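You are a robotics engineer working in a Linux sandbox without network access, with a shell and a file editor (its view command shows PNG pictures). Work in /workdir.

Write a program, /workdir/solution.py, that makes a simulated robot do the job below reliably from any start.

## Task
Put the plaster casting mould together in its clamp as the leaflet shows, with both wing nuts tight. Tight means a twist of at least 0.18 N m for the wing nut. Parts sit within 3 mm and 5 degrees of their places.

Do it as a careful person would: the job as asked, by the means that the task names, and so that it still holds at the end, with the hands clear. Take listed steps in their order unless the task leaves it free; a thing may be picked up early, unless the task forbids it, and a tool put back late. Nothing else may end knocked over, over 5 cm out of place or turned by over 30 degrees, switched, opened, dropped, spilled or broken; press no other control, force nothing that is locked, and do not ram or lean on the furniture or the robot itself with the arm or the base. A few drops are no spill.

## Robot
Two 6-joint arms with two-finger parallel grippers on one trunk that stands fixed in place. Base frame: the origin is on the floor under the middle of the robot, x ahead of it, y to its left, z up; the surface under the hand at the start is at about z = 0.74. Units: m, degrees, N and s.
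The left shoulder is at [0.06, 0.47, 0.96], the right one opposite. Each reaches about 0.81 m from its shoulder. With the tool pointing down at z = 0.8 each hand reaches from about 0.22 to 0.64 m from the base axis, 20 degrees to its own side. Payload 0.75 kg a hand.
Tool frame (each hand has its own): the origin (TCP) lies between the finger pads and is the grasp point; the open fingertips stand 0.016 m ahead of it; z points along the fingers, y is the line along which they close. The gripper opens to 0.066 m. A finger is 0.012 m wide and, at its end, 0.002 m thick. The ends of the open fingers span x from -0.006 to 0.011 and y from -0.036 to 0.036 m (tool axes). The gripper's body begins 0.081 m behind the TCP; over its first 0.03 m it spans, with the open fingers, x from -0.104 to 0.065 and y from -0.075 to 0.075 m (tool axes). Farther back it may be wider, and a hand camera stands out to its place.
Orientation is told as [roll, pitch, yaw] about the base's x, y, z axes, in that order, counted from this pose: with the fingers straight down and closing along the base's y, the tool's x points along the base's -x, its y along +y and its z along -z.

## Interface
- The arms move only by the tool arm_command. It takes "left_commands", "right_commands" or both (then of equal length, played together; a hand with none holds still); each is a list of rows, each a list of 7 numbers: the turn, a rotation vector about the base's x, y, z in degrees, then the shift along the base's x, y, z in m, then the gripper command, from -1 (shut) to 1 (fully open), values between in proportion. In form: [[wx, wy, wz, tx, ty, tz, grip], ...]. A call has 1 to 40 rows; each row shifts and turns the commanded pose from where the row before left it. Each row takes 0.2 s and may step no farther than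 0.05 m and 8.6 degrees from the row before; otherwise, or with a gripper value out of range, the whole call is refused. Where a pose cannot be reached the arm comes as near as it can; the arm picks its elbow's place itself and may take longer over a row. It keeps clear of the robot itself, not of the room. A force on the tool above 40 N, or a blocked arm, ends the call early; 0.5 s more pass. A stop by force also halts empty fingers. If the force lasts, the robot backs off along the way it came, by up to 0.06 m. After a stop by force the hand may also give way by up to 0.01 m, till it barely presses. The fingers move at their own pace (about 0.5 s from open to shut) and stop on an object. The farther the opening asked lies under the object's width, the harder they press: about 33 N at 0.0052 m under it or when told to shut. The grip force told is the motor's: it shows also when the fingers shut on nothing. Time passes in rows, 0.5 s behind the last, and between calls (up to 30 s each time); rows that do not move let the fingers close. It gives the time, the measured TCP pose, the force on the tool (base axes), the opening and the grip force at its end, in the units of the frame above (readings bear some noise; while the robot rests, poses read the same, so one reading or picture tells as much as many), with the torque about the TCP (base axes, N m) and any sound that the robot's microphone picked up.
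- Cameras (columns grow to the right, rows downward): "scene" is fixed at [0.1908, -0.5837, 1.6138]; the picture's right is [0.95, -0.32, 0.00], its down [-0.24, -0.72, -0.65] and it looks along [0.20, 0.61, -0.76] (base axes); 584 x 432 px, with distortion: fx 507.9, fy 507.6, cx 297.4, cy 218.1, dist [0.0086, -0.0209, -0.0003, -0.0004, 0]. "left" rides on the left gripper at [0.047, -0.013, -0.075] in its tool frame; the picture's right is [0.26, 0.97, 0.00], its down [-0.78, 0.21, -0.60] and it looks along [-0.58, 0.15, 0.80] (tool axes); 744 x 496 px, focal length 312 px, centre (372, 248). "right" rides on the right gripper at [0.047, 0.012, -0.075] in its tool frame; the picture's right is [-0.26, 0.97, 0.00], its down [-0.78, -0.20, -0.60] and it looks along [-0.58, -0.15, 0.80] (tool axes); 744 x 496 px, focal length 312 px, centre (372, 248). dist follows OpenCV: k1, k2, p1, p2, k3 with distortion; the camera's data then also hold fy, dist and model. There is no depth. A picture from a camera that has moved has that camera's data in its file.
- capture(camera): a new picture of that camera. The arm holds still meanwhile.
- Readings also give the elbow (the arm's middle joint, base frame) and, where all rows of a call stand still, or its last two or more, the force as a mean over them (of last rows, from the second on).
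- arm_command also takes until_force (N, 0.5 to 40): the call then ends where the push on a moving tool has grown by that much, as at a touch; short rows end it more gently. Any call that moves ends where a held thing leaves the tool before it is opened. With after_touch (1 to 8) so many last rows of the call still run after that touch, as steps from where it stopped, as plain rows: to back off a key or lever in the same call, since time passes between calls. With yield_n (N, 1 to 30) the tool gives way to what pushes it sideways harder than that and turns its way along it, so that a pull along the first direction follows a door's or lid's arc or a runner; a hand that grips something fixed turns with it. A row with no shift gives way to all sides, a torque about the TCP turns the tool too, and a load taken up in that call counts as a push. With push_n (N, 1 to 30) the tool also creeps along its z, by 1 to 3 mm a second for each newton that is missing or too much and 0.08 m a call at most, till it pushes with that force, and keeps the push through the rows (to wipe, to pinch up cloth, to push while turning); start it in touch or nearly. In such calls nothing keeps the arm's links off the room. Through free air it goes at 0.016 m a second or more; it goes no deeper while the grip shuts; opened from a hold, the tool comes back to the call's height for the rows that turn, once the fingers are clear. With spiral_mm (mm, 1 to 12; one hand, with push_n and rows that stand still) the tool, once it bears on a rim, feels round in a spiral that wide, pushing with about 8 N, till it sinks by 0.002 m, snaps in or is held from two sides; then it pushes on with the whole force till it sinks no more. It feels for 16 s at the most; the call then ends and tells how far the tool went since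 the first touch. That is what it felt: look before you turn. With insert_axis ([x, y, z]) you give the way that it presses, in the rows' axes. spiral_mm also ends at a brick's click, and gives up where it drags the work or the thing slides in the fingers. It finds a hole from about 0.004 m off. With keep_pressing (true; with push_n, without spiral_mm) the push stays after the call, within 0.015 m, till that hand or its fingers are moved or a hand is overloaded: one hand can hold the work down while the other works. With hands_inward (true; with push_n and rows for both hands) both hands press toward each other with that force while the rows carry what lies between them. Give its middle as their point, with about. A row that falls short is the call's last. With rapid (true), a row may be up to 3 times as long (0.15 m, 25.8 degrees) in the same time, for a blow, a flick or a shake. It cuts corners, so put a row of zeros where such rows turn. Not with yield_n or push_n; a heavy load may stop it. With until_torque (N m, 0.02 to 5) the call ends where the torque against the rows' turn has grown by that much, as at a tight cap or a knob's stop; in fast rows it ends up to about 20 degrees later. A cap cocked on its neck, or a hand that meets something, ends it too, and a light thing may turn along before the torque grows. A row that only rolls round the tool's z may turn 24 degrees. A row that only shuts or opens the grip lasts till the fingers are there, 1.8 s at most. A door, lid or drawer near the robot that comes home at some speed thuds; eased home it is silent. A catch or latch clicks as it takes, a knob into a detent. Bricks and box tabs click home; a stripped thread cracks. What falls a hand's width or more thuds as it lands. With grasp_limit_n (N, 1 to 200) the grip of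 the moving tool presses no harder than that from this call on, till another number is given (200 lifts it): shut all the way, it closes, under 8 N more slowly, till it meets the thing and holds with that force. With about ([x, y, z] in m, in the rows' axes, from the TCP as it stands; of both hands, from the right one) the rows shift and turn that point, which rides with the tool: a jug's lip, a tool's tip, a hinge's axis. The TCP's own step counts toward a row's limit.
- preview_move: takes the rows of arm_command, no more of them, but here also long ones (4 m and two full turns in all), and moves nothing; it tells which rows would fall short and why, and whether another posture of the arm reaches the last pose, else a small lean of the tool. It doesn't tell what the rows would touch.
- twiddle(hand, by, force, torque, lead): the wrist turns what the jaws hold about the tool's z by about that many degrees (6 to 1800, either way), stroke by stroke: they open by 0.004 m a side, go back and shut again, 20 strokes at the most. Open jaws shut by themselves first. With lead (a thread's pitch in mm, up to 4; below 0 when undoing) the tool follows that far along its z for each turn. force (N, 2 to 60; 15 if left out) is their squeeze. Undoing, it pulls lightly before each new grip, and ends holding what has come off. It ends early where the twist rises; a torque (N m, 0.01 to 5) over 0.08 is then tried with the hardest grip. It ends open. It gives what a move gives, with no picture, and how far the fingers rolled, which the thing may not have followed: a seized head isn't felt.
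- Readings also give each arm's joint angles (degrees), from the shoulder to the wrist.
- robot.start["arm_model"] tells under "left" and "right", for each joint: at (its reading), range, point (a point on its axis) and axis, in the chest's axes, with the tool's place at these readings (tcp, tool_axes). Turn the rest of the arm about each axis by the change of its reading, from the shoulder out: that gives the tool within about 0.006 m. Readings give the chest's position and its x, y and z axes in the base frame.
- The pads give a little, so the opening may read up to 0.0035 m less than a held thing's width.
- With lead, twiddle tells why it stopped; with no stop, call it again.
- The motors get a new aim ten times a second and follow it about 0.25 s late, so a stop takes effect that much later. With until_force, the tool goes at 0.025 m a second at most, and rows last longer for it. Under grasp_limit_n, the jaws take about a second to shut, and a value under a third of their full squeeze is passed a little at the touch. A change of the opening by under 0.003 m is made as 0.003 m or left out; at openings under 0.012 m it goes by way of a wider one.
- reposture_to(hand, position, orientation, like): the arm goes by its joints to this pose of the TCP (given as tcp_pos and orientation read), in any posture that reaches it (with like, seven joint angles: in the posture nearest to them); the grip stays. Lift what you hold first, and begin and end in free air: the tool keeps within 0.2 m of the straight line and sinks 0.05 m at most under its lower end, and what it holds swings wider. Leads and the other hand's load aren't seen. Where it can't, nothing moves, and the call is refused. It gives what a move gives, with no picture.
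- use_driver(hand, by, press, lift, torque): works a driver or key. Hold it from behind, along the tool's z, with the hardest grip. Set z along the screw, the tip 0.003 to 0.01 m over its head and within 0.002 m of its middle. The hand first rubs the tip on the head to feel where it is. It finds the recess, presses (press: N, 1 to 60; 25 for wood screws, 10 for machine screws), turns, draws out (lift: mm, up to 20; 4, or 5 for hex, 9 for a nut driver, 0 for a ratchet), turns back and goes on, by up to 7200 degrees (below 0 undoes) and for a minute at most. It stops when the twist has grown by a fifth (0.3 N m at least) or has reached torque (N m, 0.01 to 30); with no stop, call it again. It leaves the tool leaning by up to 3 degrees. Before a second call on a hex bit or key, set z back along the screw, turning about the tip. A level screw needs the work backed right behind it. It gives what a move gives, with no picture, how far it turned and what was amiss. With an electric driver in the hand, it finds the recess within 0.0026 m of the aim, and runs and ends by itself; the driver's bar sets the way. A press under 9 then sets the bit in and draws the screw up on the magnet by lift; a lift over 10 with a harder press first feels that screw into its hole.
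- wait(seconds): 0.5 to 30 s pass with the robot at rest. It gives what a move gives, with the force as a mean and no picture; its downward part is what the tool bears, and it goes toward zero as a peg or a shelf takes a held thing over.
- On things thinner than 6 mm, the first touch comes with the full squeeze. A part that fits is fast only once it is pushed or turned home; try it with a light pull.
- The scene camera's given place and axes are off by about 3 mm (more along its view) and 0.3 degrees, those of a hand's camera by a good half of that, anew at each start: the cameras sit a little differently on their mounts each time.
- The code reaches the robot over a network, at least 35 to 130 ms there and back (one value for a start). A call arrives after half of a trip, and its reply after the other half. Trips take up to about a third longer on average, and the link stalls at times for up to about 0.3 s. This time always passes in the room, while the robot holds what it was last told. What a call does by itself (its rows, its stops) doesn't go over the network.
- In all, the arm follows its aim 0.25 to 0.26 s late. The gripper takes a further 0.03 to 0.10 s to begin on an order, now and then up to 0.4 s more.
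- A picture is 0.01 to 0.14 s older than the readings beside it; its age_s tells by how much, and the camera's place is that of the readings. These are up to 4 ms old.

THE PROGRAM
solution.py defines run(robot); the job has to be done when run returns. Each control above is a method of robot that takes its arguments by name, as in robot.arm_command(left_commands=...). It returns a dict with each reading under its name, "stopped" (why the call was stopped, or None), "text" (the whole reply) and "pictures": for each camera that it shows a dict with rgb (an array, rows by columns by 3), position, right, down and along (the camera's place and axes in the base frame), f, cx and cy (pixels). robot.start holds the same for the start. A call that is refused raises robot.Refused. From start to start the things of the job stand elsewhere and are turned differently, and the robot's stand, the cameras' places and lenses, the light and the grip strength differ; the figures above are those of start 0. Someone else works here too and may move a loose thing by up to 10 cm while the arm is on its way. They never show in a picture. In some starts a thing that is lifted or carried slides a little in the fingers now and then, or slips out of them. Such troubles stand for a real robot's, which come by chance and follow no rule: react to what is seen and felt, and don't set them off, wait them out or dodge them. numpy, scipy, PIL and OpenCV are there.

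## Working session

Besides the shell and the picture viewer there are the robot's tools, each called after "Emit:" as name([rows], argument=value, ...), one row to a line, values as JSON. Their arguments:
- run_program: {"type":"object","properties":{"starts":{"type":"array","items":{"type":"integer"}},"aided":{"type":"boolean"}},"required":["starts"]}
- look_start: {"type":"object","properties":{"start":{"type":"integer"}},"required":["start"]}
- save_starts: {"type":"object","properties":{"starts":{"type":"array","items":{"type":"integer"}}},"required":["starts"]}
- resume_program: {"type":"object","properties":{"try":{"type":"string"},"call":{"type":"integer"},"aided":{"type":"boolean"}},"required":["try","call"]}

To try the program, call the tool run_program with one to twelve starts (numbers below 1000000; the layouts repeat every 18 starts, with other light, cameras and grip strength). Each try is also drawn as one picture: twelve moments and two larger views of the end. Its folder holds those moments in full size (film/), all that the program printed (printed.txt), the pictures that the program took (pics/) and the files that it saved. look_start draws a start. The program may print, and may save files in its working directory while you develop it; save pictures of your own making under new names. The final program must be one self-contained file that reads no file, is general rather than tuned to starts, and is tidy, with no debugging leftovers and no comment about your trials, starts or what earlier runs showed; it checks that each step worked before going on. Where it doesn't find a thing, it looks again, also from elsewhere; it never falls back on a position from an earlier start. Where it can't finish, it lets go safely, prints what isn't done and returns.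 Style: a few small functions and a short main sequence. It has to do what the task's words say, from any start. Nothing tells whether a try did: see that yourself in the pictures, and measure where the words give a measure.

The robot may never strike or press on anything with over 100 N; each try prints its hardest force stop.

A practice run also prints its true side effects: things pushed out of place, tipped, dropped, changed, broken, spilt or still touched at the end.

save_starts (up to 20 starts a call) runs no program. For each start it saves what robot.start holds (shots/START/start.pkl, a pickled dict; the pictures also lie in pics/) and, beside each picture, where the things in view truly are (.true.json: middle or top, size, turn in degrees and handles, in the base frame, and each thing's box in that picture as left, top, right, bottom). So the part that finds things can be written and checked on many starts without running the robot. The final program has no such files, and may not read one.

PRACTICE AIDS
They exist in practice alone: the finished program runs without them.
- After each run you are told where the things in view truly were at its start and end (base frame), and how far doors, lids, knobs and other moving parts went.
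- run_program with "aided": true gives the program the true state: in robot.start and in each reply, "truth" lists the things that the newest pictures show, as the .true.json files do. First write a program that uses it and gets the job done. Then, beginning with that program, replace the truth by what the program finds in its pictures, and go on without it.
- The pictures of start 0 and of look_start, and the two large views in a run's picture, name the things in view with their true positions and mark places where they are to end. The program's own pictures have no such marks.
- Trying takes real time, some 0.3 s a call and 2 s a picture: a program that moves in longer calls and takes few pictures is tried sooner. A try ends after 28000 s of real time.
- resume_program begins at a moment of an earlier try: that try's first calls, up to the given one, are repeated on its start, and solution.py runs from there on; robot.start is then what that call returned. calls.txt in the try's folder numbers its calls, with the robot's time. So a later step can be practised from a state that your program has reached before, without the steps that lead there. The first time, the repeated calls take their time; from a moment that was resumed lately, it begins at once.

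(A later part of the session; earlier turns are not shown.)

```bash
cd /workdir; cat src/p1_shapes.py src/p2_vision.py
```

```text
"""Put the casting mould together in its clamp and tighten both wing nuts.

Models of the parts are fitted to the edges in the pictures. The same fit calibrates the arms,
so every pick and every placing is steered by what the hand's camera has just seen.
Lengths are in mm and angles in degrees; heights count from the table top.
"""
from collections import Counter, namedtuple
from contextlib import suppress
from functools import lru_cache
from itertools import islice, product

import cv2
import numpy as np
from numpy.linalg import inv, norm
from scipy.spatial.transform import Rotation

TABLE_HEIGHT = 740
TABLE, PLASTER, PINE, TEAK, STEEL, SHADE, BLACK, ROOM = range(8)


class Trouble(Exception):
    """A step that could not be done."""


# ---------------------------------------------------------------- poses

def unit(v):
    return v / np.maximum(norm(v, axis=-1, keepdims=True), 1e-12)


def shift(x=0.0, y=0.0, z=0.0):
    T = np.eye(4)
    T[:3, 3] = x, y, z
    return T


def twist(v):
    """The pose for a shift and a rotation vector."""
    T = shift(*v[:3])
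    T[:3, :3] = cv2.Rodrigues(np.radians(v[3:]))[0]
    return T


def untwist(T):
    return np.r_[T[:3, 3], Rotation.from_matrix(T[:3, :3]).as_rotvec(degrees=True)]


def turn(axis, angle):
    return twist(np.eye(6)[3 + "xyz".index(axis)] * angle)


def bearing(v):
    return np.degrees(np.arctan2(v[1], v[0]))


def carry(T, points):
    return points @ T[:3, :3].T + T[:3, 3]


def upright(T):
    """The nearest pose that stands on the table."""
    return shift(*T[:2, 3]) @ turn("z", bearing([T[0, 0] + T[1, 1], T[1, 0] - T[0, 1]]))


def lever(points):
    """How points move under a small twist about the origin."""
    swing = np.radians(np.cross(np.eye(3), points[..., None, :])).swapaxes(-1, -2)
    return np.concatenate([np.broadcast_to(np.eye(3), swing.shape), swing], -1)


def adjoint(T):
    """Takes a small twist in the frame T to one about the origin."""
    R = T[:3, :3]
    return np.block([[R, -lever(T[:3, 3])[:, 3:] @ R], [np.zeros((3, 3)), R]])


DOWN = turn("y", 180)


# ---------------------------------------------------------------- shapes

class Block:
    """A convex solid between two polygons, less its holes."""

    def __init__(self, low, high, stuff=None, holes=()):
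        self.low, self.high = low, high = np.array(low, float), np.array(high, float)
        self.stuff, self.holes = stuff, holes
        caps = [np.cross(p, np.roll(p, -1, 0)).sum(0) for p in (low, high)]
        normals = unit(np.vstack([np.cross(np.roll(low, -1, 0) - low, high - low), *caps]))
        on = np.vstack([low, low[0], high[0]])
        self.normals = normals * np.sign(((on - (low + high).mean(0) / 2) * normals).sum(1))[:, None]
        self.offsets = (self.normals * on).sum(1)

    def gap(self, points):
        """Roughly how far points lie outside the solid."""
        outside = (points @ self.normals.T - self.offsets).max(-1)
        return np.max([outside] + [-hole.gap(points) for hole in self.holes], 0)

    def span(self, origin, rays, grow=0.0):
        """Where rays enter and leave the solid, and the normals there."""
        slope = rays @ self.normals.T
        slope[np.abs(slope) < 1e-9] = 1e-9
        t = (self.offsets + grow - self.normals @ origin) / slope
        enter, leave = np.where(slope < 0, t, -1e4), np.where(slope > 0, t, 1e4)
        return enter.max(1), leave.min(1), self.normals[enter.argmax(1)], self.normals[leave.argmin(1)]

    def edges(self, step):
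        """Rows of point, direction and, on a curved wall, the normals on either side."""
        k = len(self.low)
        pair = np.c_[self.normals[:k], np.roll(self.normals[:k], 1, 0)]
        curved = (pair[:, :3] * pair[:, 3:]).sum(1, keepdims=True) > 0.9
        start = np.vstack([self.low, self.high, self.low])
        along = np.vstack([np.roll(self.low, -1, 0), np.roll(self.high, -1, 0), self.high]) - start
        counts = np.maximum(1, np.round(norm(along, axis=1) / step)).astype(int)
        i = np.repeat(np.arange(3 * k), counts)
        share = np.concatenate([(np.arange(n) + 0.5) / n for n in counts])[:, None]
        return np.c_[start[i] + share * along[i], unit(along)[i], np.vstack([0 * pair, 0 * pair, pair * curved])[i]]


class Shape:
    """Blocks, with points along their edges. A block of no material only marks room to keep out of."""

    def __init__(self, *blocks, step=3.0):
        self.blocks, self.step = blocks, step
        rows = [(b, np.vstack([c.edges(step) for c in (b, *b.holes)])) for b in blocks if b.stuff is not None]
        self.edges = np.vstack([e[b.gap(e[:, :3]) < 0.03] for b, e in rows])
        self.points = self.edges[:, :3]
        self.centre = (self.points.min(0) + self.points.max(0)) / 2
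        self.radius = norm(self.points - self.centre, axis=1).max() + step
        (x0, y0, z0), (x1, y1, _) = self.points.min(0), self.points.max(0)
        self.sole = np.array(rect(x0, x1, y0, y1, z0))

    def gap(self, points):
        points = points[norm(points - self.centre, axis=1) < self.radius + 30]
        return min(block.gap(points).min(initial=30) for block in self.blocks)


def clearance(shape, T, other, other_T):
    """Roughly the least distance between two shapes, up to 30 mm."""
    if norm(carry(T, shape.centre) - carry(other_T, other.centre)) > shape.radius + other.radius + 30:
        return 30
    between = inv(T) @ other_T
    return min(shape.gap(carry(between, other.points)), other.gap(carry(inv(between), shape.points)))


def rect(x0, x1, y0, y1, z):
    return [[x1, y0, z], [x1, y1, z], [x0, y1, z], [x0, y0, z]]


def box(x0, x1, y0, y1, z0, z1, stuff=BLACK, holes=()):
    return Block(rect(x0, x1, y0, y1, z0), rect(x0, x1, y0, y1, z1), stuff, holes)


def square(a, b, z0, z1, stuff=None, holes=()):
    return Block(rect(-a, a, -a, a, z0), rect(-b, b, -b, b, z1), stuff, holes)


def cone(r0, r1, z0, z1, stuff=None, holes=(), x=0, y=0, n=32):
    a = np.arange(n) * 2 * np.pi / n
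    low, high = (np.c_[x + r * np.cos(a), y + r * np.sin(a), np.full(n, z)] for r, z in ((r0, z0), (r1, z1)))
    return Block(low, high, stuff, holes)


def mitred(inner, outer, z):
    return [(outer, outer, z), (-outer, outer, z), (-inner, inner, z), (inner, inner, z)]


BOARD_TOP, FOOT_FLOOR, SIDE_HEIGHT, RECESS, COLLAR_HEIGHT, BAR_HEIGHT = 18, 14, 70, 6, 22, 12
ROD_Y, ROD_TOP = 85, 145
CAVITY = cone(22, 31, 0, SIDE_HEIGHT)
WING = np.array([(9.8, 1), (14.4, 5.4), (19.6, 11.5), (19.4, 16.3), (18.5, 18.4), (15.8, 20.3), (10.8, 18.6), (7.1, 10.7)])
SHAPES = {
    "clamp": Shape(
        box(-78, 78, -115.2, 115.2, 0, 16.7, PINE),
        Block(rect(-78, 78, -115.2, 115.2, 16.7), rect(-76.7, 76.7, -113.9, 113.9, BOARD_TOP), PINE),
        square(67.7, 67.7, BOARD_TOP, 23.5, TEAK, [square(57, 57, BOARD_TOP, 22), square(57, 58.7, 22, 23.5)]),
        *[cone(3.6, 3.6, 24.8, ROD_TOP - 0.5, STEEL, y=y, n=24) for y in (ROD_Y, -ROD_Y)],
        *[cone(7.3, 7.3, BOARD_TOP, 24.8, STEEL, y=y, n=6) for y in (ROD_Y, -ROD_Y)], step=4),
    "leaflet": Shape(
        Block(rect(0, 2, -210, 210, 0), rect(148, 150, -210, 210, 257), PLASTER),
        Block(rect(0, 200, -210, 210, 0), rect(148, 200, -210, 210, 257)), step=10),
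    "foot": Shape(
        square(56, 56, 0, 19.8, PLASTER, [square(45.5, 45.5, FOOT_FLOOR, 18), square(45.5, 47.5, 18, 19.8)]),
        cone(20.8, 20.8, FOOT_FLOOR, 27, PLASTER), cone(20.8, 19, 27, 29, PLASTER)),
    "side": Shape(
        Block(mitred(15.56, 44.8, 0), mitred(21.83, 44.8, 68.9), PLASTER, [CAVITY]),
        Block(mitred(21.83, 44.8, 68.9), mitred(21.93, 43.8, SIDE_HEIGHT), PLASTER, [CAVITY])),
    "collar": Shape(square(56, 56, 0, COLLAR_HEIGHT, PLASTER, [
        square(47.5, 45.5, 0, 2), square(45.5, 45.5, 2, RECESS), cone(30, 34, RECESS, COLLAR_HEIGHT)])),
    "bar": Shape(box(-24.9, 24.9, -103, 103, 0, BAR_HEIGHT, TEAK, [
        cone(14.9, 14.9, 0, BAR_HEIGHT), *[cone(4.6, 4.6, 0, BAR_HEIGHT, y=y, n=16) for y in (ROD_Y, -ROD_Y)]])),
    "nut": Shape(
        cone(9.6, 7.6, 0, 10.6, SHADE, [cone(4.4, 4.4, 0, 10.6, n=16)], n=24),
        *[Block(*(np.c_[np.full(len(WING), x), s * WING[:, 0], WING[:, 1]] for x in (-1.8, 1.8)), SHADE)
          for s in (1, -1)], step=2),
}
TABLE_AND_TRUNK = [(Shape(box(-500, 1500, -1500, 1500, -50, 0, TABLE), box(-500, 178, -1500, 1500, 0, 140), step=1000), np.eye(4))]
FOREARM_SHAPE = Shape(box(0, 190, -22, 22, -15, 15), box(190, 320, -38, 38, -22, 22), step=8)
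FINGER = [(16.4, -1.6, 8.3, 0.2, 1.7), (-30, -17.7, 17.6, 4.5, 22), (-75, -29, 26.6, 8.7, 27)]


@lru_cache(None)
def fingers(width):
    """Both fingers in the tool's frame, from the tips back."""
    outlines = [[rect(x0, x1, s * (width / 2 + inner), s * (width / 2 + outer), z)
                 for z, x0, x1, inner, outer in FINGER] for s in (1, -1)]
    return Shape(*[Block(a, b, BLACK) for finger in outlines for a, b in zip(finger, finger[1:])])


@lru_cache(None)
def gripper(width, hand):
    """The fingers with the gripper's body, its cameras and the wrist."""
    camera = -12 if hand == "left" else 12
    return Shape(*fingers(width).blocks, box(-30, 25, -76, 76, -105, -75), box(-104, -35, -22, 22, -128, -82),
                 box(25, 62, camera - 11, camera + 11, -100, -66), cone(33, 33, -215, -105, n=8), step=6)


# ---------------------------------------------------------------- what is known, and how well

STATES = 120
FIRM = np.zeros(6)


def tipped(T):
    return T[2, 2] < 0.5


def flat(spread, angle, T=np.eye(4)):
    """The doubt about a thing that rests on the table at T; one that has tipped over may lie askew."""
    return np.r_[spread * norm(T[:2, :3], axis=0), angle * (np.ones(3) if tipped(T) else np.array([0, 0, 1]))]


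def loose(spread, angle):
    return np.repeat([spread, angle], 3)


class Belief:
    """One Gaussian over the errors of all frames."""

    def __init__(self):
        self.mean, self.cov, self.used = np.zeros(STATES), np.zeros((STATES, STATES)), 0

    def claim(self):
        self.used += 6
        return slice(self.used - 6, self.used)

    def restart(self, i, doubt):
        self.mean[i] = self.cov[i] = self.cov[:, i] = 0
        self.cov[i, i] = np.diag(np.square(doubt))


class Frame:
    """An uncertain pose, relative to a parent frame or to the table."""

    def __init__(self, belief):
        self.belief, self.i, self.anchor, self.parent = belief, belief.claim(), None, None

    def put(self, pose, doubt, parent=None):
        self.anchor, self.parent = pose, parent
        self.belief.restart(self.i, doubt)
        return self

    def drift(self, doubt, about=np.eye(4)):
        root = adjoint(about) * doubt
        self.belief.cov[self.i, self.i] += root @ root.T

    def rattle(self, play, kept=0.85):
        """Forget a share of what was learnt about a frame that has only so much play."""
        self.belief.mean[self.i] *= kept
        self.belief.cov[self.i] *= kept
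        self.belief.cov[:, self.i] *= kept
        self.drift(play * np.sqrt(1 - kept ** 2))

    def local(self):
        return self.anchor @ twist(self.belief.mean[self.i])

    def pose(self):
        return self.parent.pose() @ self.local() if self.parent else self.local()

    def sway(self):
        """The frame's twist for a change of each state."""
        sway = self.parent.sway() if self.parent else np.zeros((6, STATES))
        sway[:, self.i] += adjoint(self.pose())
        return sway


class Thing(Frame):
    def __init__(self, belief, kind):
        super().__init__(belief)
        self.kind, self.shape = kind, SHAPES.get(kind)
        self.lost, self.fell, self.score, self.seat, self.origin = True, False, None, None, None
        self.failures = Counter()

    def middle(self):
        return carry(self.pose(), self.shape.centre)

    def lose(self):
        """It has fallen: it is somewhere below, and may have tipped over."""
        self.put(upright(self.pose()), flat(20, 20))
        self.lost, self.fell, self.seat = True, True, None


# ---------------------------------------------------------------- pictures

def ramp(x, middle, width):
    return np.clip((x - middle) / width + 0.5, 0, 1)


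def classify(rgb):
    """For each pixel, how much it looks like each material; the table sets the white balance."""
    log = np.log(cv2.GaussianBlur(rgb, (0, 0), 0.6) + 8)
    red, blue, light = log[..., 0] - log[..., 1], log[..., 2] - log[..., 1], log[..., 1]
    table = (red + blue < -0.14) & (red < -0.04) & (light > 3.9)
    usual = [np.median(c[table]) for c in (red, blue, light)] if table.mean() > 0.01 else (-0.14, -0.12, 5.0)
    red, blue, light = red - usual[0], blue - usual[1], light - usual[2]
    lit, green = ramp(light, -0.95, 0.4), 1 - ramp(red, 0.07, 0.07)
    wood = ramp(red - blue, 0.26, 0.16) * ramp(red, 0.12, 0.08)
    teak = np.maximum(ramp(red + 0.35 * blue, 0.33, 0.1), ramp(-light, 0.75, 0.3) * ramp(red - blue, 0.55, 0.2))
    grey = (1 - wood) * (1 - green)
    steel = (1 - wood) * np.maximum((1 - green) * ramp(light, -0.3, 0.3), ramp(light, 0.3, 0.2))
    shade = 1 - ramp(light, -0.3, 0.3)
    return np.dstack([green * lit, grey * ramp(light, -0.5, 0.4), wood * (1 - teak) * lit,
                      wood * teak * ramp(light, -1.6, 0.4), steel, shade, (1 - lit) * (1 - wood),
                      np.full_like(lit, 0.5)]).astype(np.float32)


def camera_pose(picture):
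    u, _, v = np.linalg.svd(np.array([picture["right"], picture["down"], picture["along"]]).T)
    T = shift(*(1000 * np.array(picture["position"]) - [0, 0, TABLE_HEIGHT]))
    T[:3, :3] = u @ v
    return T


def sample(image, pixels):
    pixels = pixels.astype(np.float32)
    return cv2.remap(image, pixels[..., 0], pixels[..., 1], cv2.INTER_LINEAR, borderMode=cv2.BORDER_REPLICATE)


def cast(bodies, origin, rays):
    """What each ray meets first: its distance, normal, material and body."""
    n = len(rays)
    depth = -origin[2] / np.minimum(rays[:, 2], -0.05)
    normal, who = np.tile([0.0, 0.0, 1.0], (n, 1)), np.full(n, -1)
    stuff = np.where(np.abs(origin[0] + rays[:, 0] * depth - 600) < 380, TABLE, ROOM)
    for k, (shape, T) in enumerate(bodies):
        start, local = carry(inv(T), origin), rays @ T[:3, :3]
        near = np.flatnonzero(norm(np.cross(shape.centre - start, local), axis=1) < shape.radius)
        for block in (b for b in shape.blocks if len(near) and b.stuff is not None):
            enter, leave, facing, _ = block.span(start, local[near])
            hit = (0 < enter) & (enter < np.minimum(leave, depth[near]))
            i, enter, leave, facing = near[hit], enter[hit], leave[hit], facing[hit]
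            spans = [hole.span(start, local[i], 0.02) for hole in block.holes]
            for into, out, _, wall in spans + spans[-2::-1]:
                through = (into <= enter) & (enter < out)
                enter[through], facing[through] = out[through], -wall[through]
            hit = enter < np.minimum(leave, depth[i])
            i = i[hit]
            depth[i], normal[i], stuff[i], who[i] = enter[hit], facing[hit] @ T[:3, :3].T, block.stuff, k
< truncated lines 359-394 >
...0)
        return y, x


class Outline:
    """The edges of a thing that a view should show, with the materials on either side."""

    def __init__(self, view, thing, most=400):
        T, eye = thing.pose(), view.camera.pose()[:3, 3]
        edges = thing.shape.edges
        local = edges[:, :3] - carry(inv(T), eye)
        edges = edges[(edges[:, 6:9] * local).sum(1) * (edges[:, 9:] * local).sum(1) <= 0]
        edges = edges[view.contains(view.project(carry(T, edges[:, :3])))]
        stride = 1 + len(edges) // (3 * most)
        edges = edges[::stride]
        points, along = carry(T, edges[:, :3]), edges[:, 3:6] @ T[:3, :3].T
        distance, rays = norm(points - eye, axis=1), unit(points - eye)
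        across, pixel = unit(np.cross(along, rays)), 1 / view.focal[0]
        beside = unit(rays + np.stack([-across, across]) * pixel)
        met = cast(view.bodies(), eye, beside.reshape(-1, 3))
        depth, normal, stuff, who = (m.reshape(2, len(points), *m.shape[1:]) for m in met)
        off = ((eye + beside * depth[..., None] - points) * normal).sum(-1)
        slack, curved = 2 + 6 * pixel * distance, edges[:, 6:].any(1)
        on = (np.abs(off) < 0.1 + (0.3 + 3 * curved) * pixel * distance) & (np.abs(depth - distance) < slack * (1 + 2 * curved))
        crease = on.all(0) & (((normal[1] - normal[0]) * across).sum(1) < 0)
        step = ((normal[0] * normal[1]).sum(1) < 0.85) | (np.abs(depth[0] - depth[1]) > 2 + slack)
        shows = ((on & (who == view.known().index(thing))).any(0) & (on | (depth > distance)).all(0)
                 & ((stuff[0] != stuff[1]) | (step & ~crease & (stuff[0] != BLACK))))
        self.view, self.thing, self.points, self.sides = view, thing, points[shows], stuff[:, shows]
        self.lengths = stride * thing.shape.step * norm(np.cross(along, rays), axis=1)[shows]
        self.rise = (normal[1, :, 2] - normal[0, :, 2])[shows]
        self.pixels = view.project(self.points)
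        self.motion = np.stack([view.project(self.points + e / 100) - self.pixels for e in np.eye(3)], -1) * 100
        tangent, outward = (np.einsum("nij,nj->ni", self.motion, v[shows]) for v in (along, across))
        self.normals = unit(outward - unit(tangent) * (unit(tangent) * outward).sum(1, keepdims=True))
        self.contour = (self.sides[0] != self.sides[1]) & (self.sides != ROOM).all(0)

    def jacobian(self):
        return self.motion @ lever(self.points) @ (self.thing.sway() - self.view.camera.sway())

    def match(self, reach):
        """How far along its normal each edge really lies, and how sure that is."""
        if not len(self.points):
            return np.zeros(0), np.zeros(0)
        t = np.arange(-2 * int(2.5 * reach + 4), 2 * int(2.5 * reach + 4) + 1) / 2
        line = self.pixels[:, None] + self.normals[:, None] * t[:, None]
        tangent = (self.normals[:, ::-1] * [1, -1])[:, None]
        colour = sum(sample(self.view.rgb, line + s * tangent) for s in (-1.2, 0, 1.2)) / 3
        change = np.roll(colour, -2, 1) - np.roll(colour, 2, 1)
        strength, stuff, k = norm(change, axis=2) / 1.73, sample(self.view.stuff, line), np.arange(len(line))
        sure = strength ** 2 / (strength ** 2 + 64) * (strength + 30) / (strength + 60)
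        for side, roll in zip(self.sides, (4, -4)):
            black = stuff[..., BLACK] * ~np.isin(side, (BLACK, SHADE))[:, None]
            sure *= np.roll((0.05 + stuff[k, :, side]) * (1 - 0.9 * black), roll, 1)
        shaded = (self.sides[0] == self.sides[1]) & (np.abs(self.rise) > 0.5) & (self.thing.kind != "side")
        shaded_wrongly = shaded[:, None] & (change.sum(2) * self.rise[:, None] < 0)
        peak = (strength >= np.roll(strength, 1, 1)) & (strength > np.roll(strength, -1, 1)) & (np.abs(t) < t[-1] - 2)
        sure *= peak * np.where(shaded_wrongly, 0.1, 1)
        j = (sure * np.exp(-0.5 * (t / reach) ** 2)).argmax(1).clip(1, len(t) - 2)
        a, b, c = (strength[k, j + d] for d in (-1, 0, 1))
        return t[j] + np.clip(0.25 * (a - c) / np.minimum(a - 2 * b + c, -1e-6), -0.5, 0.5), sure[k, j]

    def contrast(self, moves, blur):
        """For each trial move of the pixels, how well the contour parts the right materials."""
        stuff = self.view.blurred(blur)
        (a, b), normals = self.sides[:, self.contour], self.normals[self.contour]
        pixels = (self.pixels + moves)[:, self.contour]
        before, behind = self.view.at(pixels - blur * normals), self.view.at(pixels + blur * normals)
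        right, wrong = (stuff[(*before, i)] * stuff[(*behind, j)] for i, j in ((a, b), (b, a)))
        return (right - wrong).sum(1) / (len(a) + 10)


def lock_on(view, thing, cov):
    """Move the states, within the doubt cov, till the thing's contour lies on its picture."""
    random, belief = np.random.default_rng(0), thing.belief
    values, vectors = np.linalg.eigh(cov)
    root = vectors * np.sqrt(np.maximum(values, 0))
    for _ in range(8):
        outline = Outline(view, thing, 100)
        if outline.contour.sum() < 10:
            return
        jacobian = outline.jacobian()
        spread = np.sqrt(np.square(np.einsum("ni,nij->nj", outline.normals, jacobian) @ root).sum(1).mean())
        if spread < 1.5:
            return
        trials = random.normal(size=(1000, STATES)) @ root.T
        moves = (trials @ jacobian.reshape(-1, STATES).T).reshape(len(trials), -1, 2)
        best = np.argsort(-outline.contrast(moves, int(np.clip(spread / 2, 1, 12))))[:10]
        belief.mean += trials[best].mean(0)
        root = root * 0.55


def refine(view, thing, mean, cov, reaches=(4, 3, 2, 1.5, 1.2)):
    """Fit the states to the thing's edges and to what was believed before; gives the doubt that is left."""
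    for reach in reaches:
        outline = Outline(view, thing)
        offset, sure = outline.match(reach)
        weight = sure * (sure > 0.1) / (1 + (offset / (0.6 * reach)) ** 2) ** 2
        weight *= 4 / max(1, weight.sum() / 50)
        slope = np.einsum("ni,nij->nj", outline.normals, outline.jacobian())
        left = np.linalg.solve(np.eye(STATES) + cov @ slope.T @ (slope * weight[:, None]), cov)
        thing.belief.mean = mean + left @ slope.T @ (weight * (offset + slope @ (thing.belief.mean - mean)))
    return (left + left.T) / 2


def mismatch(view, thing, outline):
    """The share of a thing's picture that shows bare table, or plaster where the table should show through a hole."""
    T, eye = thing.pose(), view.camera.pose()[:3, 3]
    pixels = np.random.default_rng(0).uniform(outline.pixels.min(0), outline.pixels.max(0), (800, 2))
    rays, seen = view.rays(pixels), view.stuff[view.at(pixels)]
    _, _, expected, who = cast(view.bodies(), eye, rays)
    enter, leave, _, _ = thing.shape.blocks[0].span(carry(inv(T), eye), rays @ T[:3, :3])
    inside = (who == view.known().index(thing)) & (expected != SHADE) & (expected != STEEL)
    return (seen[inside, TABLE].sum() + seen[(enter < leave) & (expected == TABLE), PLASTER].sum()) / (inside.sum() + 20)


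def borne_out(view, thing):
    """A thing's outline, how well the picture shows each of its edges, and which of them no hand hides."""
    outline = Outline(view, thing)
    dark = np.array([view.stuff[(*view.at(outline.pixels + s * outline.normals), BLACK)] > 0.5 for s in (-3, 3)])
    offset, sure = outline.match(1.5)
    tolerance = 1 + 0.5 * view.focal[0] / norm(thing.middle() - view.camera.pose()[:3, 3])
    return outline, ramp(sure, 0.15, 0.2) * (np.abs(offset) < tolerance), ~dark.all(0) & ~(dark & (outline.sides == TABLE)).any(0)


def agreement(view, thing, share=0.25, inner=False):
    """From 0 to 1, how well the picture bears out a thing's contour or its inner edges; None if too little shows."""
    outline, shown, clear = borne_out(view, thing)
    for counts in [clear & (outline.contour != inner)] + [clear] * (thing.parent is not None):
        if counts.sum() >= 15 and outline.lengths[counts].sum() >= share * 4 * thing.shape.radius:
            return shown[counts].mean() * np.clip(1.12 - 3 * mismatch(view, thing, outline), 0, 1)
    return None


def evidence(view, thing):
    """The length of a thing's edges that a picture shows, less what speaks against them; it ranks rival poses."""
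    outline, shown, clear = borne_out(view, thing)
    if not clear.any():
        return 0
    return outline.lengths[clear] @ (shown[clear] - 0.35) - 10 * thing.shape.radius * mismatch(view, thing, outline)


TRUSTED = 0.5


def fit(view, thing):
    """Move the states so that a thing fits its picture; gives the doubt that would be left."""
    mean, cov = thing.belief.mean.copy(), thing.belief.cov
    lock_on(view, thing, cov)
    return refine(view, thing, mean, cov)


def measure(view, thing):
    """Learn from a thing's edges, unless they disagree with the picture; gives the agreement."""
    belief = thing.belief
    if agreement(view, thing, share=0.1) is None:
        return None
    mean = belief.mean.copy()
    left = fit(view, thing)
    score = agreement(view, thing)
    if (score or 0) >= TRUSTED:
        belief.cov = left
    else:
        belief.mean = mean
    return score


def measure_from(views, thing, poses, doubt, about=np.eye(4)):
    """Fit a thing afresh from several poses in its parent's frame; gives whether a clearly better fit was found and kept."""
    belief = thing.belief
    mean, cov, now = belief.mean, belief.cov, sum(evidence(view, thing) for view in views)
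    fits = [(now + 0.1 * abs(now) + 0.15 * thing.shape.radius, thing.anchor, mean, cov)]
    for T in poses:
        belief.mean, belief.cov = mean.copy(), cov.copy()
        thing.put(T, FIRM, thing.parent).drift(doubt, about)
        for view in views:
            belief.cov = fit(view, thing)
        fits.append((sum(evidence(view, thing) for view in views), thing.anchor, belief.mean, belief.cov))
    _, thing.anchor, belief.mean, belief.cov = max(fits, key=lambda f: f[0])
    thing.score = max(agreement(view, thing) or 0 for view in views)
    return belief.mean is not mean


WORK_AREA = np.array([(220, -700), (820, 750)])
SYMMETRY = {"clamp": 180, "leaflet": 360, "foot": 90, "side": 360, "collar": 90, "bar": 180, "nut": 180}
NEEDED = {"clamp": 0.55, "leaflet": 0.55, "foot": 0.75, "side": 0.75, "collar": 0.62, "bar": 0.75, "nut": 0.75}
INNER_SLACK = {"foot": 0.15, "collar": 0.45}  # Only their inner edges tell these two apart.
FALLEN = {"side": [shift(z=44.8) @ turn("x", -90), shift(z=-15.5) @ turn("x", 84.9)],
          "nut": [shift(z=11.8) @ turn("y", 120), shift(z=9.4) @ turn("y", 100.7)]}
Lead = namedtuple("Lead", "score kind place")


def unexplained(view, shape):
    """Spots on the table where a shape's material shows and no known thing does, with their areas."""
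    eye, shows = view.camera.pose()[:3, 3], view.stuff[..., shape.blocks[0].stuff] > 0.5
    if shape is SHAPES["nut"]:
        _, blobs, stats, _ = cv2.connectedComponentsWithStats(shows.astype(np.uint8))
        shows &= stats[blobs, cv2.CC_STAT_AREA] < (50 * view.focal[0] / eye[2]) ** 2
    pixels = 2 * np.argwhere(shows[::2, ::2])[:, ::-1]
    rays = view.rays(pixels)
    distance = (shape.centre[2] - eye[2]) / np.minimum(rays[:, 2], -0.01)
    spots, areas = eye[:2] + rays[:, :2] * distance[:, None], (2 * distance / view.focal[0]) ** 2
    keep = np.flatnonzero(((spots > WORK_AREA[0]) & (spots < WORK_AREA[1])).all(1))
    keep = keep[cast(view.bodies(), eye, rays[keep])[3] < 0]
    return spots[keep], areas[keep]


def guesses(view, thing, rest):
    """Likely poses of a thing that rests on the table in a certain way, the best first."""
    shape, eye = thing.shape, view.camera.pose()[:3, 3]
    cell = np.clip(1.2 * shape.radius, 40, 100)
    spots, areas = unexplained(view, shape)
    cells, index = np.unique(spots // cell, axis=0, return_inverse=True)
    steps = np.linspace(-0.6 * cell, 0.6 * cell, 25)
    grid = np.array([(x, y, 0) for x in steps for y in steps])
    yaws = range(0, 360 if tipped(rest) else SYMMETRY[thing.kind], 10)
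    yaws = range(-18, 19, 3) if thing.kind in ("clamp", "leaflet") else yaws
    found = []
    for middle in (cells[np.bincount(index.ravel(), areas, len(cells)) > 0.04 * cell ** 2] + 0.5) * cell:
        blur = int(np.clip(0.06 * cell * view.focal[0] / norm(np.r_[middle, 0] - eye), 1, 12))
        for yaw in yaws:
            T = shift(*middle) @ turn("z", yaw) @ shift(*-carry(rest, shape.centre)[:2]) @ rest
            outline = Outline(view, thing.put(T, FIRM), 60)
            scores = outline.contrast(np.einsum("nij,gj->gni", outline.motion, grid), blur)
            found.append((scores.max(), shift(*grid[scores.argmax()]) @ T))
    thing.anchor, kept = None, []
    for score, T in sorted(found, key=lambda f: -f[0]):
        if score > 0.2 and sum(norm(carry(T, shape.centre) - carry(K, shape.centre)) < cell / 3 for K in kept) < 3:
            kept.append(T)
    return kept[:24]


def try_pose(view, thing, T):
    """Fit a thing alone, from a guess; gives how well it agrees, and its pose."""
    belief = thing.belief
    thing.put(T, flat(0.1 * thing.shape.radius, 6, T))
    own = np.zeros((STATES, STATES))
    own[thing.i, thing.i] = belief.cov[thing.i, thing.i]
    mean = belief.mean.copy()
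    lock_on(view, thing, own / 4)
    refine(view, thing, mean, own, (3, 2, 1.2))
    score, T = agreement(view, thing, share=0.5) or 0, thing.pose()
    if thing.kind in INNER_SLACK:
        score = min(score, (agreement(view, thing, inner=True) or 0) + INNER_SLACK[thing.kind])
    thing.anchor = None
    return score, T


def apart(shape, T, other, other_T):
    return clearance(shape, T, other, other_T) > -3 and norm(carry(T, shape.centre) - carry(other_T, other.centre)) > 18


def search(view, things):
    """Find lost things of one kind on the table, and note near misses as leads.

    Those that stay lost keep the place where they were.
    """
    if not things:
        return
    first, before = things[0], [(t, None if t.anchor is None else t.pose()) for t in things]
    for thing in things:
        thing.put(None, FIRM)
    rests = [np.eye(4)] + FALLEN.get(first.kind, []) * any(thing.fell for thing in things)
    fits = [try_pose(view, first, T) for rest in rests for T in guesses(view, first, rest)]
    for score, T in sorted(fits, key=lambda f: -f[0]):
        if before and all(apart(first.shape, T, *body) for body in view.bodies()):
            if score <= NEEDED[first.kind] or tipped(T) and not view.camera.parent:  # A hand's camera has to confirm it.
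                view.leads.append(Lead(score, first.kind, carry(T, first.shape.centre)))
                continue
            before.sort(key=lambda b: 150 if b[1] is None else norm((b[1] - T)[:3, 3]))
            thing = before.pop(0)[0].put(T, flat(20, 4, T))
            thing.lost, thing.score = False, score if first.kind == "leaflet" else measure(view, thing)
    for thing, T in before:
        thing.put(T, FIRM if T is None else flat(6, 4, T))
```

```bash
cd /workdir; sed -n 136,185p src/p2_vision.py; cat src/p3_arm.py src/p4_cell.py
```

```text
            i, enter, leave, facing = near[hit], enter[hit], leave[hit], facing[hit]
            spans = [hole.span(start, local[i], 0.02) for hole in block.holes]
            for into, out, _, wall in spans + spans[-2::-1]:
                through = (into <= enter) & (enter < out)
                enter[through], facing[through] = out[through], -wall[through]
            hit = enter < np.minimum(leave, depth[i])
            i = i[hit]
            depth[i], normal[i], stuff[i], who[i] = enter[hit], facing[hit] @ T[:3, :3].T, block.stuff, k
    stuff[(stuff == SHADE) & (normal[:, 2] > 0.7)] = STEEL
    return depth, normal, stuff, who


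class View:
    """A picture with its camera and the things that may show in it."""

    def __init__(self, picture, camera, things):
        self.camera, self.things, self.leads = camera, things, []
        self.rgb = picture["rgb"].astype(np.float32)
        self.stuff = stuff = classify(self.rgb)
        self.blurred = lru_cache(5)(lambda blur: cv2.GaussianBlur(stuff, (0, 0), blur / 2.5))
        self.size = np.array(self.rgb.shape[1::-1])
        self.focal = np.array([picture["f"], picture.get("fy", picture["f"])])
        self.centre, self.dist = np.array([picture["cx"], picture["cy"]]), picture.get("dist", np.zeros(5))

    def known(self):
        return [thing for thing in self.things if thing.anchor is not None]

    def bodies(self):
        return [(thing.shape, thing.pose()) for thing in self.known()]

    def project(self, points):
        local = carry(inv(self.camera.pose()), points)
        xy = local[..., :2] / np.maximum(local[..., 2:], 1)
        r2 = np.minimum((xy * xy).sum(-1, keepdims=True), 1.5)
        return self.centre + self.focal * xy * (1 + self.dist[0] * r2 + self.dist[1] * r2 * r2)

    def rays(self, pixels):
        return unit(np.c_[(pixels - self.centre) / self.focal, np.ones(len(pixels))]) @ self.camera.pose()[:3, :3].T

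    def contains(self, pixels):
        return ((pixels > 3) & (pixels < self.size - 4)).all(-1)

    def at(self, pixels):
        x, y = np.moveaxis(np.clip(pixels.round().astype(int), 0, self.size - 1), -1, 0)
        return y, x


class Outline:
    """The edges of a thing that a view should show, with the materials on either side."""



# ---------------------------------------------------------------- the arms

SHOULDER = {"left": np.array([60, 470, 220]), "right": np.array([60, -470, 220])}
SIGNS = {"left": np.array([-1, 1, 1, -1, 1, -1]), "right": np.ones(6)}
LINKS = [(0, 0, 0), (0, 0, 0), (60, 0, 300), (300, 0, 0), (0, 0, 0), (0, 0, 0)]
JOINT_AXES = "zyyxyx"
UPPER_ARM, FOREARM, HAND, REACH = np.hypot(60, 300), 300, 199.7, 603
LIMITS = np.array([(-120, -80, 20, -165, 12, -165), (120, 68, 165, 165, 120, 165)])
STOPS = np.array([(-175, -104, 18, -174, 5, -174), (175, 69.8, 177, 174, 125.5, 174)])
FRICTION = np.array([0.2, 0.6, 0.15, 0, 0, 0])
WIDEST, TIP = 66, np.array([3.4, 0, 16])
LEVEL = np.array([1, 1, 0.35])


def links(hand, q):
    """The frames of the six joints and of the tool."""
    frames = [shift(*SHOULDER[hand])]
    for link, axis, angle in zip(LINKS, JOINT_AXES, SIGNS[hand] * q - [0, 0, 90, 0, 0, 0]):
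        frames.append(frames[-1] @ shift(*link) @ turn(axis, angle))
    return frames[1:] + [frames[-1] @ turn("y", 90) @ shift(z=HAND)]


def wrist(hand, T):
    return T[..., :3, 3] - HAND * T[..., :3, 2] - SHOULDER[hand]


def joints(hand, T):
    """The joint angles for one tool pose or for many."""
    w = wrist(hand, T)
    d = np.minimum(norm(w, axis=-1), UPPER_ARM + FOREARM - 0.5)
    swing, rise = np.arctan2(w[..., 1], w[..., 0]), np.arctan2(w[..., 2], norm(w[..., :2], axis=-1))
    upper, lower = (np.arccos((a * a + d * d - b * b) / (2 * a * d)) for a, b in ((UPPER_ARM, FOREARM), (FOREARM, UPPER_ARM)))
    shoulder, pitch = np.arctan2(300, 60) - rise - upper, lower - rise
    x = np.stack([np.cos(swing) * np.cos(pitch), np.sin(swing) * np.cos(pitch), -np.sin(pitch)], -1)
    y = np.stack([-np.sin(swing), np.cos(swing), 0 * swing], -1)
    M = np.stack([x, y, np.cross(x, y)], -2) @ T[..., :3, :3]
    angles = [swing, shoulder, pitch + np.pi / 2 - shoulder, np.arctan2(M[..., 1, 2], -M[..., 2, 2]),
              np.arccos(M[..., 0, 2].clip(-1, 1)), np.arctan2(M[..., 0, 1], -M[..., 0, 0])]
    return SIGNS[hand] * np.degrees(np.stack(angles, -1))


def between(A, B, steps):
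    """Poses along the straight way from A to B."""
    return [A @ twist(untwist(inv(A) @ B) * (k + 1) / steps) for k in range(steps)]


class Linkage(Frame):
    """Where the joint readings put the tool; its states are the errors of those readings."""

    def __init__(self, belief, hand):
        super().__init__(belief)
        self.hand, self.q = hand, None
        belief.restart(self.i, np.array([1, 1, 2, 2, 2, 2.5]))

    def frames(self):
        return links(self.hand, self.q + self.belief.mean[self.i])

    def pose(self):
        return self.frames()[-1]

    def sway(self):
        sway = np.zeros((6, STATES))
        columns = [adjoint(T)[:, 3 + "xyz".index(axis)] for T, axis in zip(self.frames(), JOINT_AXES)]
        sway[:, self.i] = np.array(columns).T * SIGNS[self.hand]
        return sway


class Arm:
    """Moves one tool to true poses, making up for friction and for the errors of the readings."""

    def __init__(self, robot, belief, hand):
        self.robot, self.hand, self.load = robot, hand, None
        self.linkage = Linkage(belief, hand)
        self.tool = Frame(belief).put(np.eye(4), FIRM, self.linkage)
        self.fingers = Thing(belief, "fingers").put(np.eye(4), FIRM, self.tool)
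        self.read(robot.start)
        self.mount = inv(links(hand, self.linkage.q)[-1]) @ camera_pose(robot.start["pictures"][hand])
        self.camera = Frame(belief).put(self.mount, loose(1.8, 0.2), self.tool)
        self.command, self.heading, self.opening, self.in_step = self.linkage.q, np.zeros(6), WIDEST, False
        self.seen_at = np.zeros(6)

    def read(self, reply):
        T = shift(*(1000 * np.array(reply[self.hand + "_tcp_pos"]) - [0, 0, TABLE_HEIGHT]))
        roll, pitch, yaw = reply[self.hand + "_orientation"]
        self.linkage.q = joints(self.hand, T @ turn("z", yaw) @ turn("y", pitch) @ turn("x", roll) @ DOWN)
        self.width, self.reply = 1000 * reply[self.hand + "_gripper_width"], reply
        self.fingers.shape = fingers(round(self.width, 1))

    def aim(self, T):
        """The joint readings at which the tool truly is at T."""
        return joints(self.hand, T @ inv(self.tool.local())) - self.linkage.belief.mean[self.linkage.i]

    def true(self, q):
        return links(self.hand, q + self.linkage.belief.mean[self.linkage.i])[-1] @ self.tool.local()

    def reaches(self, T):
        q = self.aim(T)
        return (norm(wrist(self.hand, T), axis=-1) <= REACH + 0.5) & ((q > LIMITS[0]) & (q < LIMITS[1])).all(-1)

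    def body(self, T, opening):
        """The hand at T and the forearm behind it, as shapes with their poses."""
        return [(gripper(round(opening), self.hand), T), (FOREARM_SHAPE, links(self.hand, joints(self.hand, T))[2])]

    def viewpoint(self, point, distance, tilt, roll=0, swing=0):
        """The tool pose from which the camera sees a point, clear of the fingers."""
        return (shift(*point) @ turn("z", swing + bearing(point - SHOULDER[self.hand])) @ turn("y", -tilt)
                @ turn("z", roll) @ DOWN @ shift(*-carry(self.mount, distance * unit(np.array([0, -0.4, 1])))))

    def within_reach(self, T):
        """T, drawn level toward the shoulder as far as needed."""
        w = wrist(self.hand, T)
        excess = max(0, norm(w[:2]) - np.sqrt(max(0, (REACH - 2) ** 2 - w[2] ** 2)))
        return shift(*(-excess * unit(w[:2]))) @ T

    def rows(self, goal, pace):
        """Rows that take the command to the joint angles goal."""
        for count in range(1, 400):
            poses = [links(self.hand, q)[-1] for q in np.linspace(self.command, goal, count + 1)]
            steps = np.array([np.r_[untwist(B @ inv(A))[3:], (B - A)[:3, 3] / 1000] for A, B in zip(poses, poses[1:])])
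            roll_only = np.allclose(goal[:5], self.command[:5])
            if (norm(steps[:, :3], axis=1).max() <= pace * (23 if roll_only else 8.4)
                    and norm(steps[:, 3:], axis=1).max() <= pace * 0.048):
                break
        self.command = goal
        return [[*map(float, step), self.opening * 2 / WIDEST - 1] for step in steps]

    def send(self, rows, **options):
        """Play rows; gives whether the arm got through them."""
        for k in range(0, len(rows), 40):
            self.read(self.robot.arm_command(**{self.hand + "_commands": rows[k:k + 40]}, **options))
            astray = k + 40 >= len(rows) and np.abs(self.command - self.linkage.q).max() > 8
            dropped = self.load and self.width < 0.8
            if self.reply["stopped"] or "push_n" in options or astray or dropped:
                self.command, self.heading, self.in_step = self.linkage.q, np.zeros(6), False
                if dropped:
                    thing, self.load = self.load, None
                    thing.lose()
                    raise Trouble(f"the {thing.kind} has slipped out of the hand")
                return False
        return True

    def follow(self, path, pace=0.8):
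        """Pass through a list of joint readings; a joint that turns back first takes up its friction."""
        rows, at = [], self.linkage.q
        sag = self.command - at - FRICTION * self.heading
        for q, pace in zip(path, np.broadcast_to(pace, len(path))):
            self.heading = np.where(np.abs(q - at) > 0.08, np.sign(q - at), self.heading)
            rows += self.rows((q + sag + FRICTION * self.heading).clip(*STOPS), pace)
            at = q
        return self.send(rows)

    def slide(self, *goals):
        """Go straight from pose to pose; a push that the hand exerts is kept."""
        poses = [self.tool.pose(), *goals]
        return self.follow([self.aim(T) for A, B in zip(poses, goals) for T in between(A, B, int(1 + norm((B - A)[:3, 3]) // 8))])

    def miss(self, goal, points):
        """How far points of the tool are from where goal has them; height counts less."""
        return (carry(goal, points) - carry(self.tool.pose(), points)) * LEVEL

    def correct(self, goal, points):
        """One step toward goal; the wrist does the fine part."""
        step = self.aim(goal) - self.linkage.q
        step[:3] *= np.abs(step[:3]) > (0.25, 0.15, 0.4)
        slope = lever(carry(self.tool.pose(), points)) @ self.linkage.sway()[:, self.linkage.i]
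        slope = (slope * LEVEL[:, None]).reshape(-1, 6)
        left, own = self.miss(goal, points).ravel() - slope @ step, slope[:, 3:]
        step[3:] += np.linalg.solve(own.T @ own + 0.2 * len(points) * np.eye(3), own.T @ left).clip(-1.5, 1.5)
        self.follow([self.linkage.q + step * [1, 1, 1, 0.75, 0.75, 0.75]])

    def settle(self, goal, points, tolerance):
        """Go straight to a pose and correct till the points are in place; gives whether they came near."""
        self.slide(goal)
        for k in range(8):
            miss = norm(self.miss(goal, points), axis=1).max()
            if miss < tolerance * (1 + k / 10) or k == 7 or self.reply["stopped"]:
                return miss < 2 * tolerance
            self.correct(goal, points)

    def grip(self, opening):
        self.opening = float(opening)
        self.send(self.rows(self.command, 1) * 2)

    def synchronise(self):
        """In free air, make the robot's commanded pose known again after a stop."""
        if not self.in_step:
            self.command, self.heading, self.in_step = self.linkage.q, np.zeros(6), True
            with suppress(self.robot.Refused):
                self.read(self.robot.reposture_to(
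                    hand=self.hand, position=self.reply[self.hand + "_tcp_pos"],
                    orientation=self.reply[self.hand + "_orientation"], like=self.reply[self.hand + "_joint angles"]))


# ---------------------------------------------------------------- looking and moving about

KINDS = ["clamp", "leaflet", "foot", "collar", "bar", "side", "side", "side", "side", "nut", "nut"]
PARKED = np.array([65, -20, 105, 0, 95, 0])
PLAY = {"foot": flat(0.7, 0.5), "side": flat(0.4, 0.4), "collar": flat(0.5, 0.4),
        "bar": np.array([0.7, 0.7, 0.2, 0.2, 0.2, 0.4]), "nut": np.array([0.15, 0.15, 0.4, 0.2, 0.2, 6])}
SLIP = np.array([1, 0.4, 1, 1, 1.5, 1.2])


class Cell:
    """The robot and everything that it knows of its table."""

    def __init__(self, robot):
        self.robot, self.belief = robot, Belief()
        self.things = [Thing(self.belief, kind) for kind in KINDS]
        self.clamp, self.foot, self.parts = self.things[0], self.things[2], self.things[2:]
        self.margin, self.reserved = 5, []
        self.arms = [Arm(robot, self.belief, hand) for hand in SHOULDER]
        self.scene = Frame(self.belief).put(camera_pose(robot.start["pictures"]["scene"]), loose(3, 0.3))

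    def capture(self, arm):
        if arm is None:
            return View(self.robot.capture(camera="scene")["pictures"]["scene"], self.scene, self.things)
        picture = self.robot.capture(camera=arm.hand)["pictures"][arm.hand]
        arm.linkage.q = joints(arm.hand, camera_pose(picture) @ inv(arm.mount))
        if np.abs(arm.linkage.q - arm.seen_at).max() > 0.05:
            arm.tool.put(np.eye(4), loose(0.7, 0.15), arm.linkage)
            arm.linkage.drift(np.full(6, 0.06))
        arm.seen_at = arm.linkage.q
        return View(picture, arm.camera, self.things + [a.fingers for a in self.arms])

    def other(self, arm):
        return self.arms[arm is self.arms[0]]

    def look(self, arm=None, seek=()):
        """Take a picture and bring what is known up to date; search it for lost things of the kinds in seek."""
        view = self.capture(arm)
        if arm and not arm.load:
            measure(view, arm.fingers)
        for thing in sorted(view.known(), key=lambda t: t.parent is not None and not t.seat):
            if thing.kind in ("leaflet", "fingers"):
                continue
            if thing.seat:
                thing.rattle(PLAY[thing.kind])
            elif thing.parent is None and thing is not self.clamp:
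                thing.drift(flat(1.5, 1.5, thing.pose()))
            thing.score = measure(view, thing)
            if thing.score is not None and thing.parent is None and thing is not self.clamp:
                thing.lost = thing.score < (NEEDED[thing.kind] if thing.lost else TRUSTED)
        moved = {t.kind for t in self.things if t.lost and t.score is not None}
        for kind in sorted(moved | set(seek), key=KINDS.index):
            search(view, [t for t in self.things if t.kind == kind and t.lost])
        return view

    def obstacles(self, but=()):
        held = [arm.load for arm in self.arms]
        return self.reserved + [(t.shape, t.pose()) for t in self.things
                                if t.anchor is not None and t not in held and t not in but]

    def room(self, arm, T, obstacles):
        """The least distance of the hand, with what it holds, from the obstacles."""
        moving = arm.body(T, max(arm.width, arm.opening))
        if arm.load:
            moving.append((arm.load.shape, T @ arm.load.local()))
        return min(clearance(*body, *obstacle) for body in moving for obstacle in obstacles + TABLE_AND_TRUNK)

    def way(self, arm, goal, level):
        """Joint readings that lead up to a level, across and down to goal."""
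        legs = []
        for T in (arm.tool.pose(), goal):
            rise = max(0, level - T[2, 3])
            legs.append([arm.aim(T)] + [arm.aim(arm.within_reach(shift(z=z) @ T)).clip(*STOPS)
                                        for z in np.linspace(0, rise, 2 + int(rise // 25))[1:] if rise])
        a, b = legs[0][-1], legs[1][-1]
        count = 2 + int((np.abs(b - a) / [3.5, 3.5, 5, 7, 7, 7]).max())
        return legs[0][1:] + list(np.linspace(a, b, count))[1:] + legs[1][-2::-1]

    def travel(self, arm, goal, margin=22):
        """Go to a pose by the lowest way that is clear, or else by the clearest."""
        arm.synchronise()
        other = self.other(arm)
        obstacles, ends = self.obstacles() + other.body(other.tool.pose(), other.opening), [arm.tool.pose(), goal]
        tight = [self.room(arm, T, obstacles) - 2 for T in ends]

        def spare(q):
            T = arm.true(q)
            needed = min(margin, *(room + 0.1 * norm(untwist(inv(E) @ T)) for room, E in zip(tight, ends)))
            return self.room(arm, T, obstacles) - needed

        best = -np.inf, None
        for level in (0, 90, 130, 170, 210, 250, 290, 340):
            path = self.way(arm, goal, level)
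            least = min(0, *map(spare, path))
            best = max(best, (least - level / 200, path), key=lambda b: b[0])
            if least == 0:
                break
        path, careful = best[1], 0
        while careful < len(path) and self.room(arm, arm.true(path[-1 - careful]), obstacles) < margin + 5:
            careful += 1
        split = len(path) - careful
        for part, pace in ((path[:split], 0.65 if arm.load else 0.9), (path[split:], 0.25)):
            if not arm.follow(part, pace):
                raise Trouble("the arm was stopped on its way")

    def park(self, but=None):
        for arm in self.arms:
            if arm is not but and np.abs(arm.linkage.q - PARKED).max() > 5:
                self.travel(arm, arm.true(PARKED))

    def look_at(self, arm, point, distance, roll=0, tilt=0, seek=()):
        """Look at a point from above, or as nearly so as the arm reaches."""
        self.park(but=arm)
        for lean in range(tilt, 70, 5):
            T = arm.viewpoint(point, distance, lean, roll)
            if arm.reaches(T) and self.room(arm, T, self.obstacles()) > 25:
                self.travel(arm, T)
                return self.look(arm, seek)
        return None

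    def watch(self, arm, thing, pose, tools):
        """Bring the other hand's camera to where it best sees a thing at a pose while arm works at these tool poses."""
        watcher, points = self.other(arm), carry(pose, thing.shape.points[::7])
        obstacles = self.obstacles(but=[thing]) + [body for T in tools for body in arm.body(T, arm.opening)]
        best, watcher.opening = (np.inf, None), WIDEST
        for distance, tilt, swing in product((230, 270, 320, 380), (25, 40, 55), (-30, -15, 0, 15, 30)):
            T = watcher.viewpoint(carry(pose, thing.shape.centre) * [1, 1, 0.8], distance, tilt, swing=swing)
            cost = distance / 100 + ((tilt - 40) / 25) ** 2 + (swing / 50) ** 2
            if cost < best[0] and watcher.reaches(T) and self.room(watcher, T, obstacles) > 28:
                eye = (T @ watcher.mount)[:3, 3]
                hidden = cast(obstacles, eye, unit(points - eye))[0] < norm(points - eye, axis=1) - 2
                best = min(best, (cost + 4 * hidden.mean(), T), key=lambda b: b[0])
        if best[1] is not None:
            self.travel(watcher, best[1])

    def nearest_arm(self, point):
        return min(self.arms, key=lambda arm: norm(SHOULDER[arm.hand] - point))

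    def find(self, things):
        """Look for lost things with the scene camera, then with the hands: at any leads, and all over the table."""
        def missing():
            return {thing.kind for thing in things if thing.lost}

        def visits(lead):
            return sum(norm(lead.place - place) < 40 for place in visited)

        if not missing():
            return
        leads, visited = [Lead(0.7, t.kind, t.middle()) for t in things if t.lost and t.anchor is not None], []
        leads += [Lead(0.36, None, np.array([x, y, 0])) for y in (-150, -400, 100, 350, 550) for x in (400, 620)]
        self.park()
        view = self.look(seek=missing())
        while missing() and len(visited) < 26:
            found = [thing.middle() for thing in self.parts if not thing.lost]
            leads = [lead for lead in leads + (view.leads if view else [])
                     if not lead.kind or lead.kind in missing() and all(norm(lead.place - p) > 25 for p in found)]
            lead = max(leads, key=lambda lead: lead.score - 0.2 * visits(lead))
            distance, roll = min(330, 170 + 1.5 * SHAPES[lead.kind or "clamp"].radius), (0, 70, -70)[visits(lead) % 3]
            view = self.look_at(self.nearest_arm(lead.place), lead.place, distance, roll, 10, missing())
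            visited.append(lead.place)
            for thing in things:
                thing.fell |= thing.lost and thing.anchor is not None and len(visited) > 1
        for thing in things:
            if thing.lost:
                thing.put(None, FIRM)

    def survey(self):
        """Find the clamp, calibrate both arms on it, and find the parts."""
        self.park()
        self.look(seek=KINDS)
        self.find([self.clamp])
        if self.clamp.lost:
            raise Trouble("the clamp was not found")
        for arm in self.arms:
            good = 0
            for distance, roll, tilt in ((380, 0, 0), (320, 50, 0), (300, -50, 20), (350, 90, 0), (330, -20, 10)):
                if good < 3 and self.look_at(arm, self.clamp.pose()[:3, 3], distance, roll, tilt, seek=KINDS):
                    good += (self.clamp.score or 0) >= TRUSTED
        self.find(self.parts)
```

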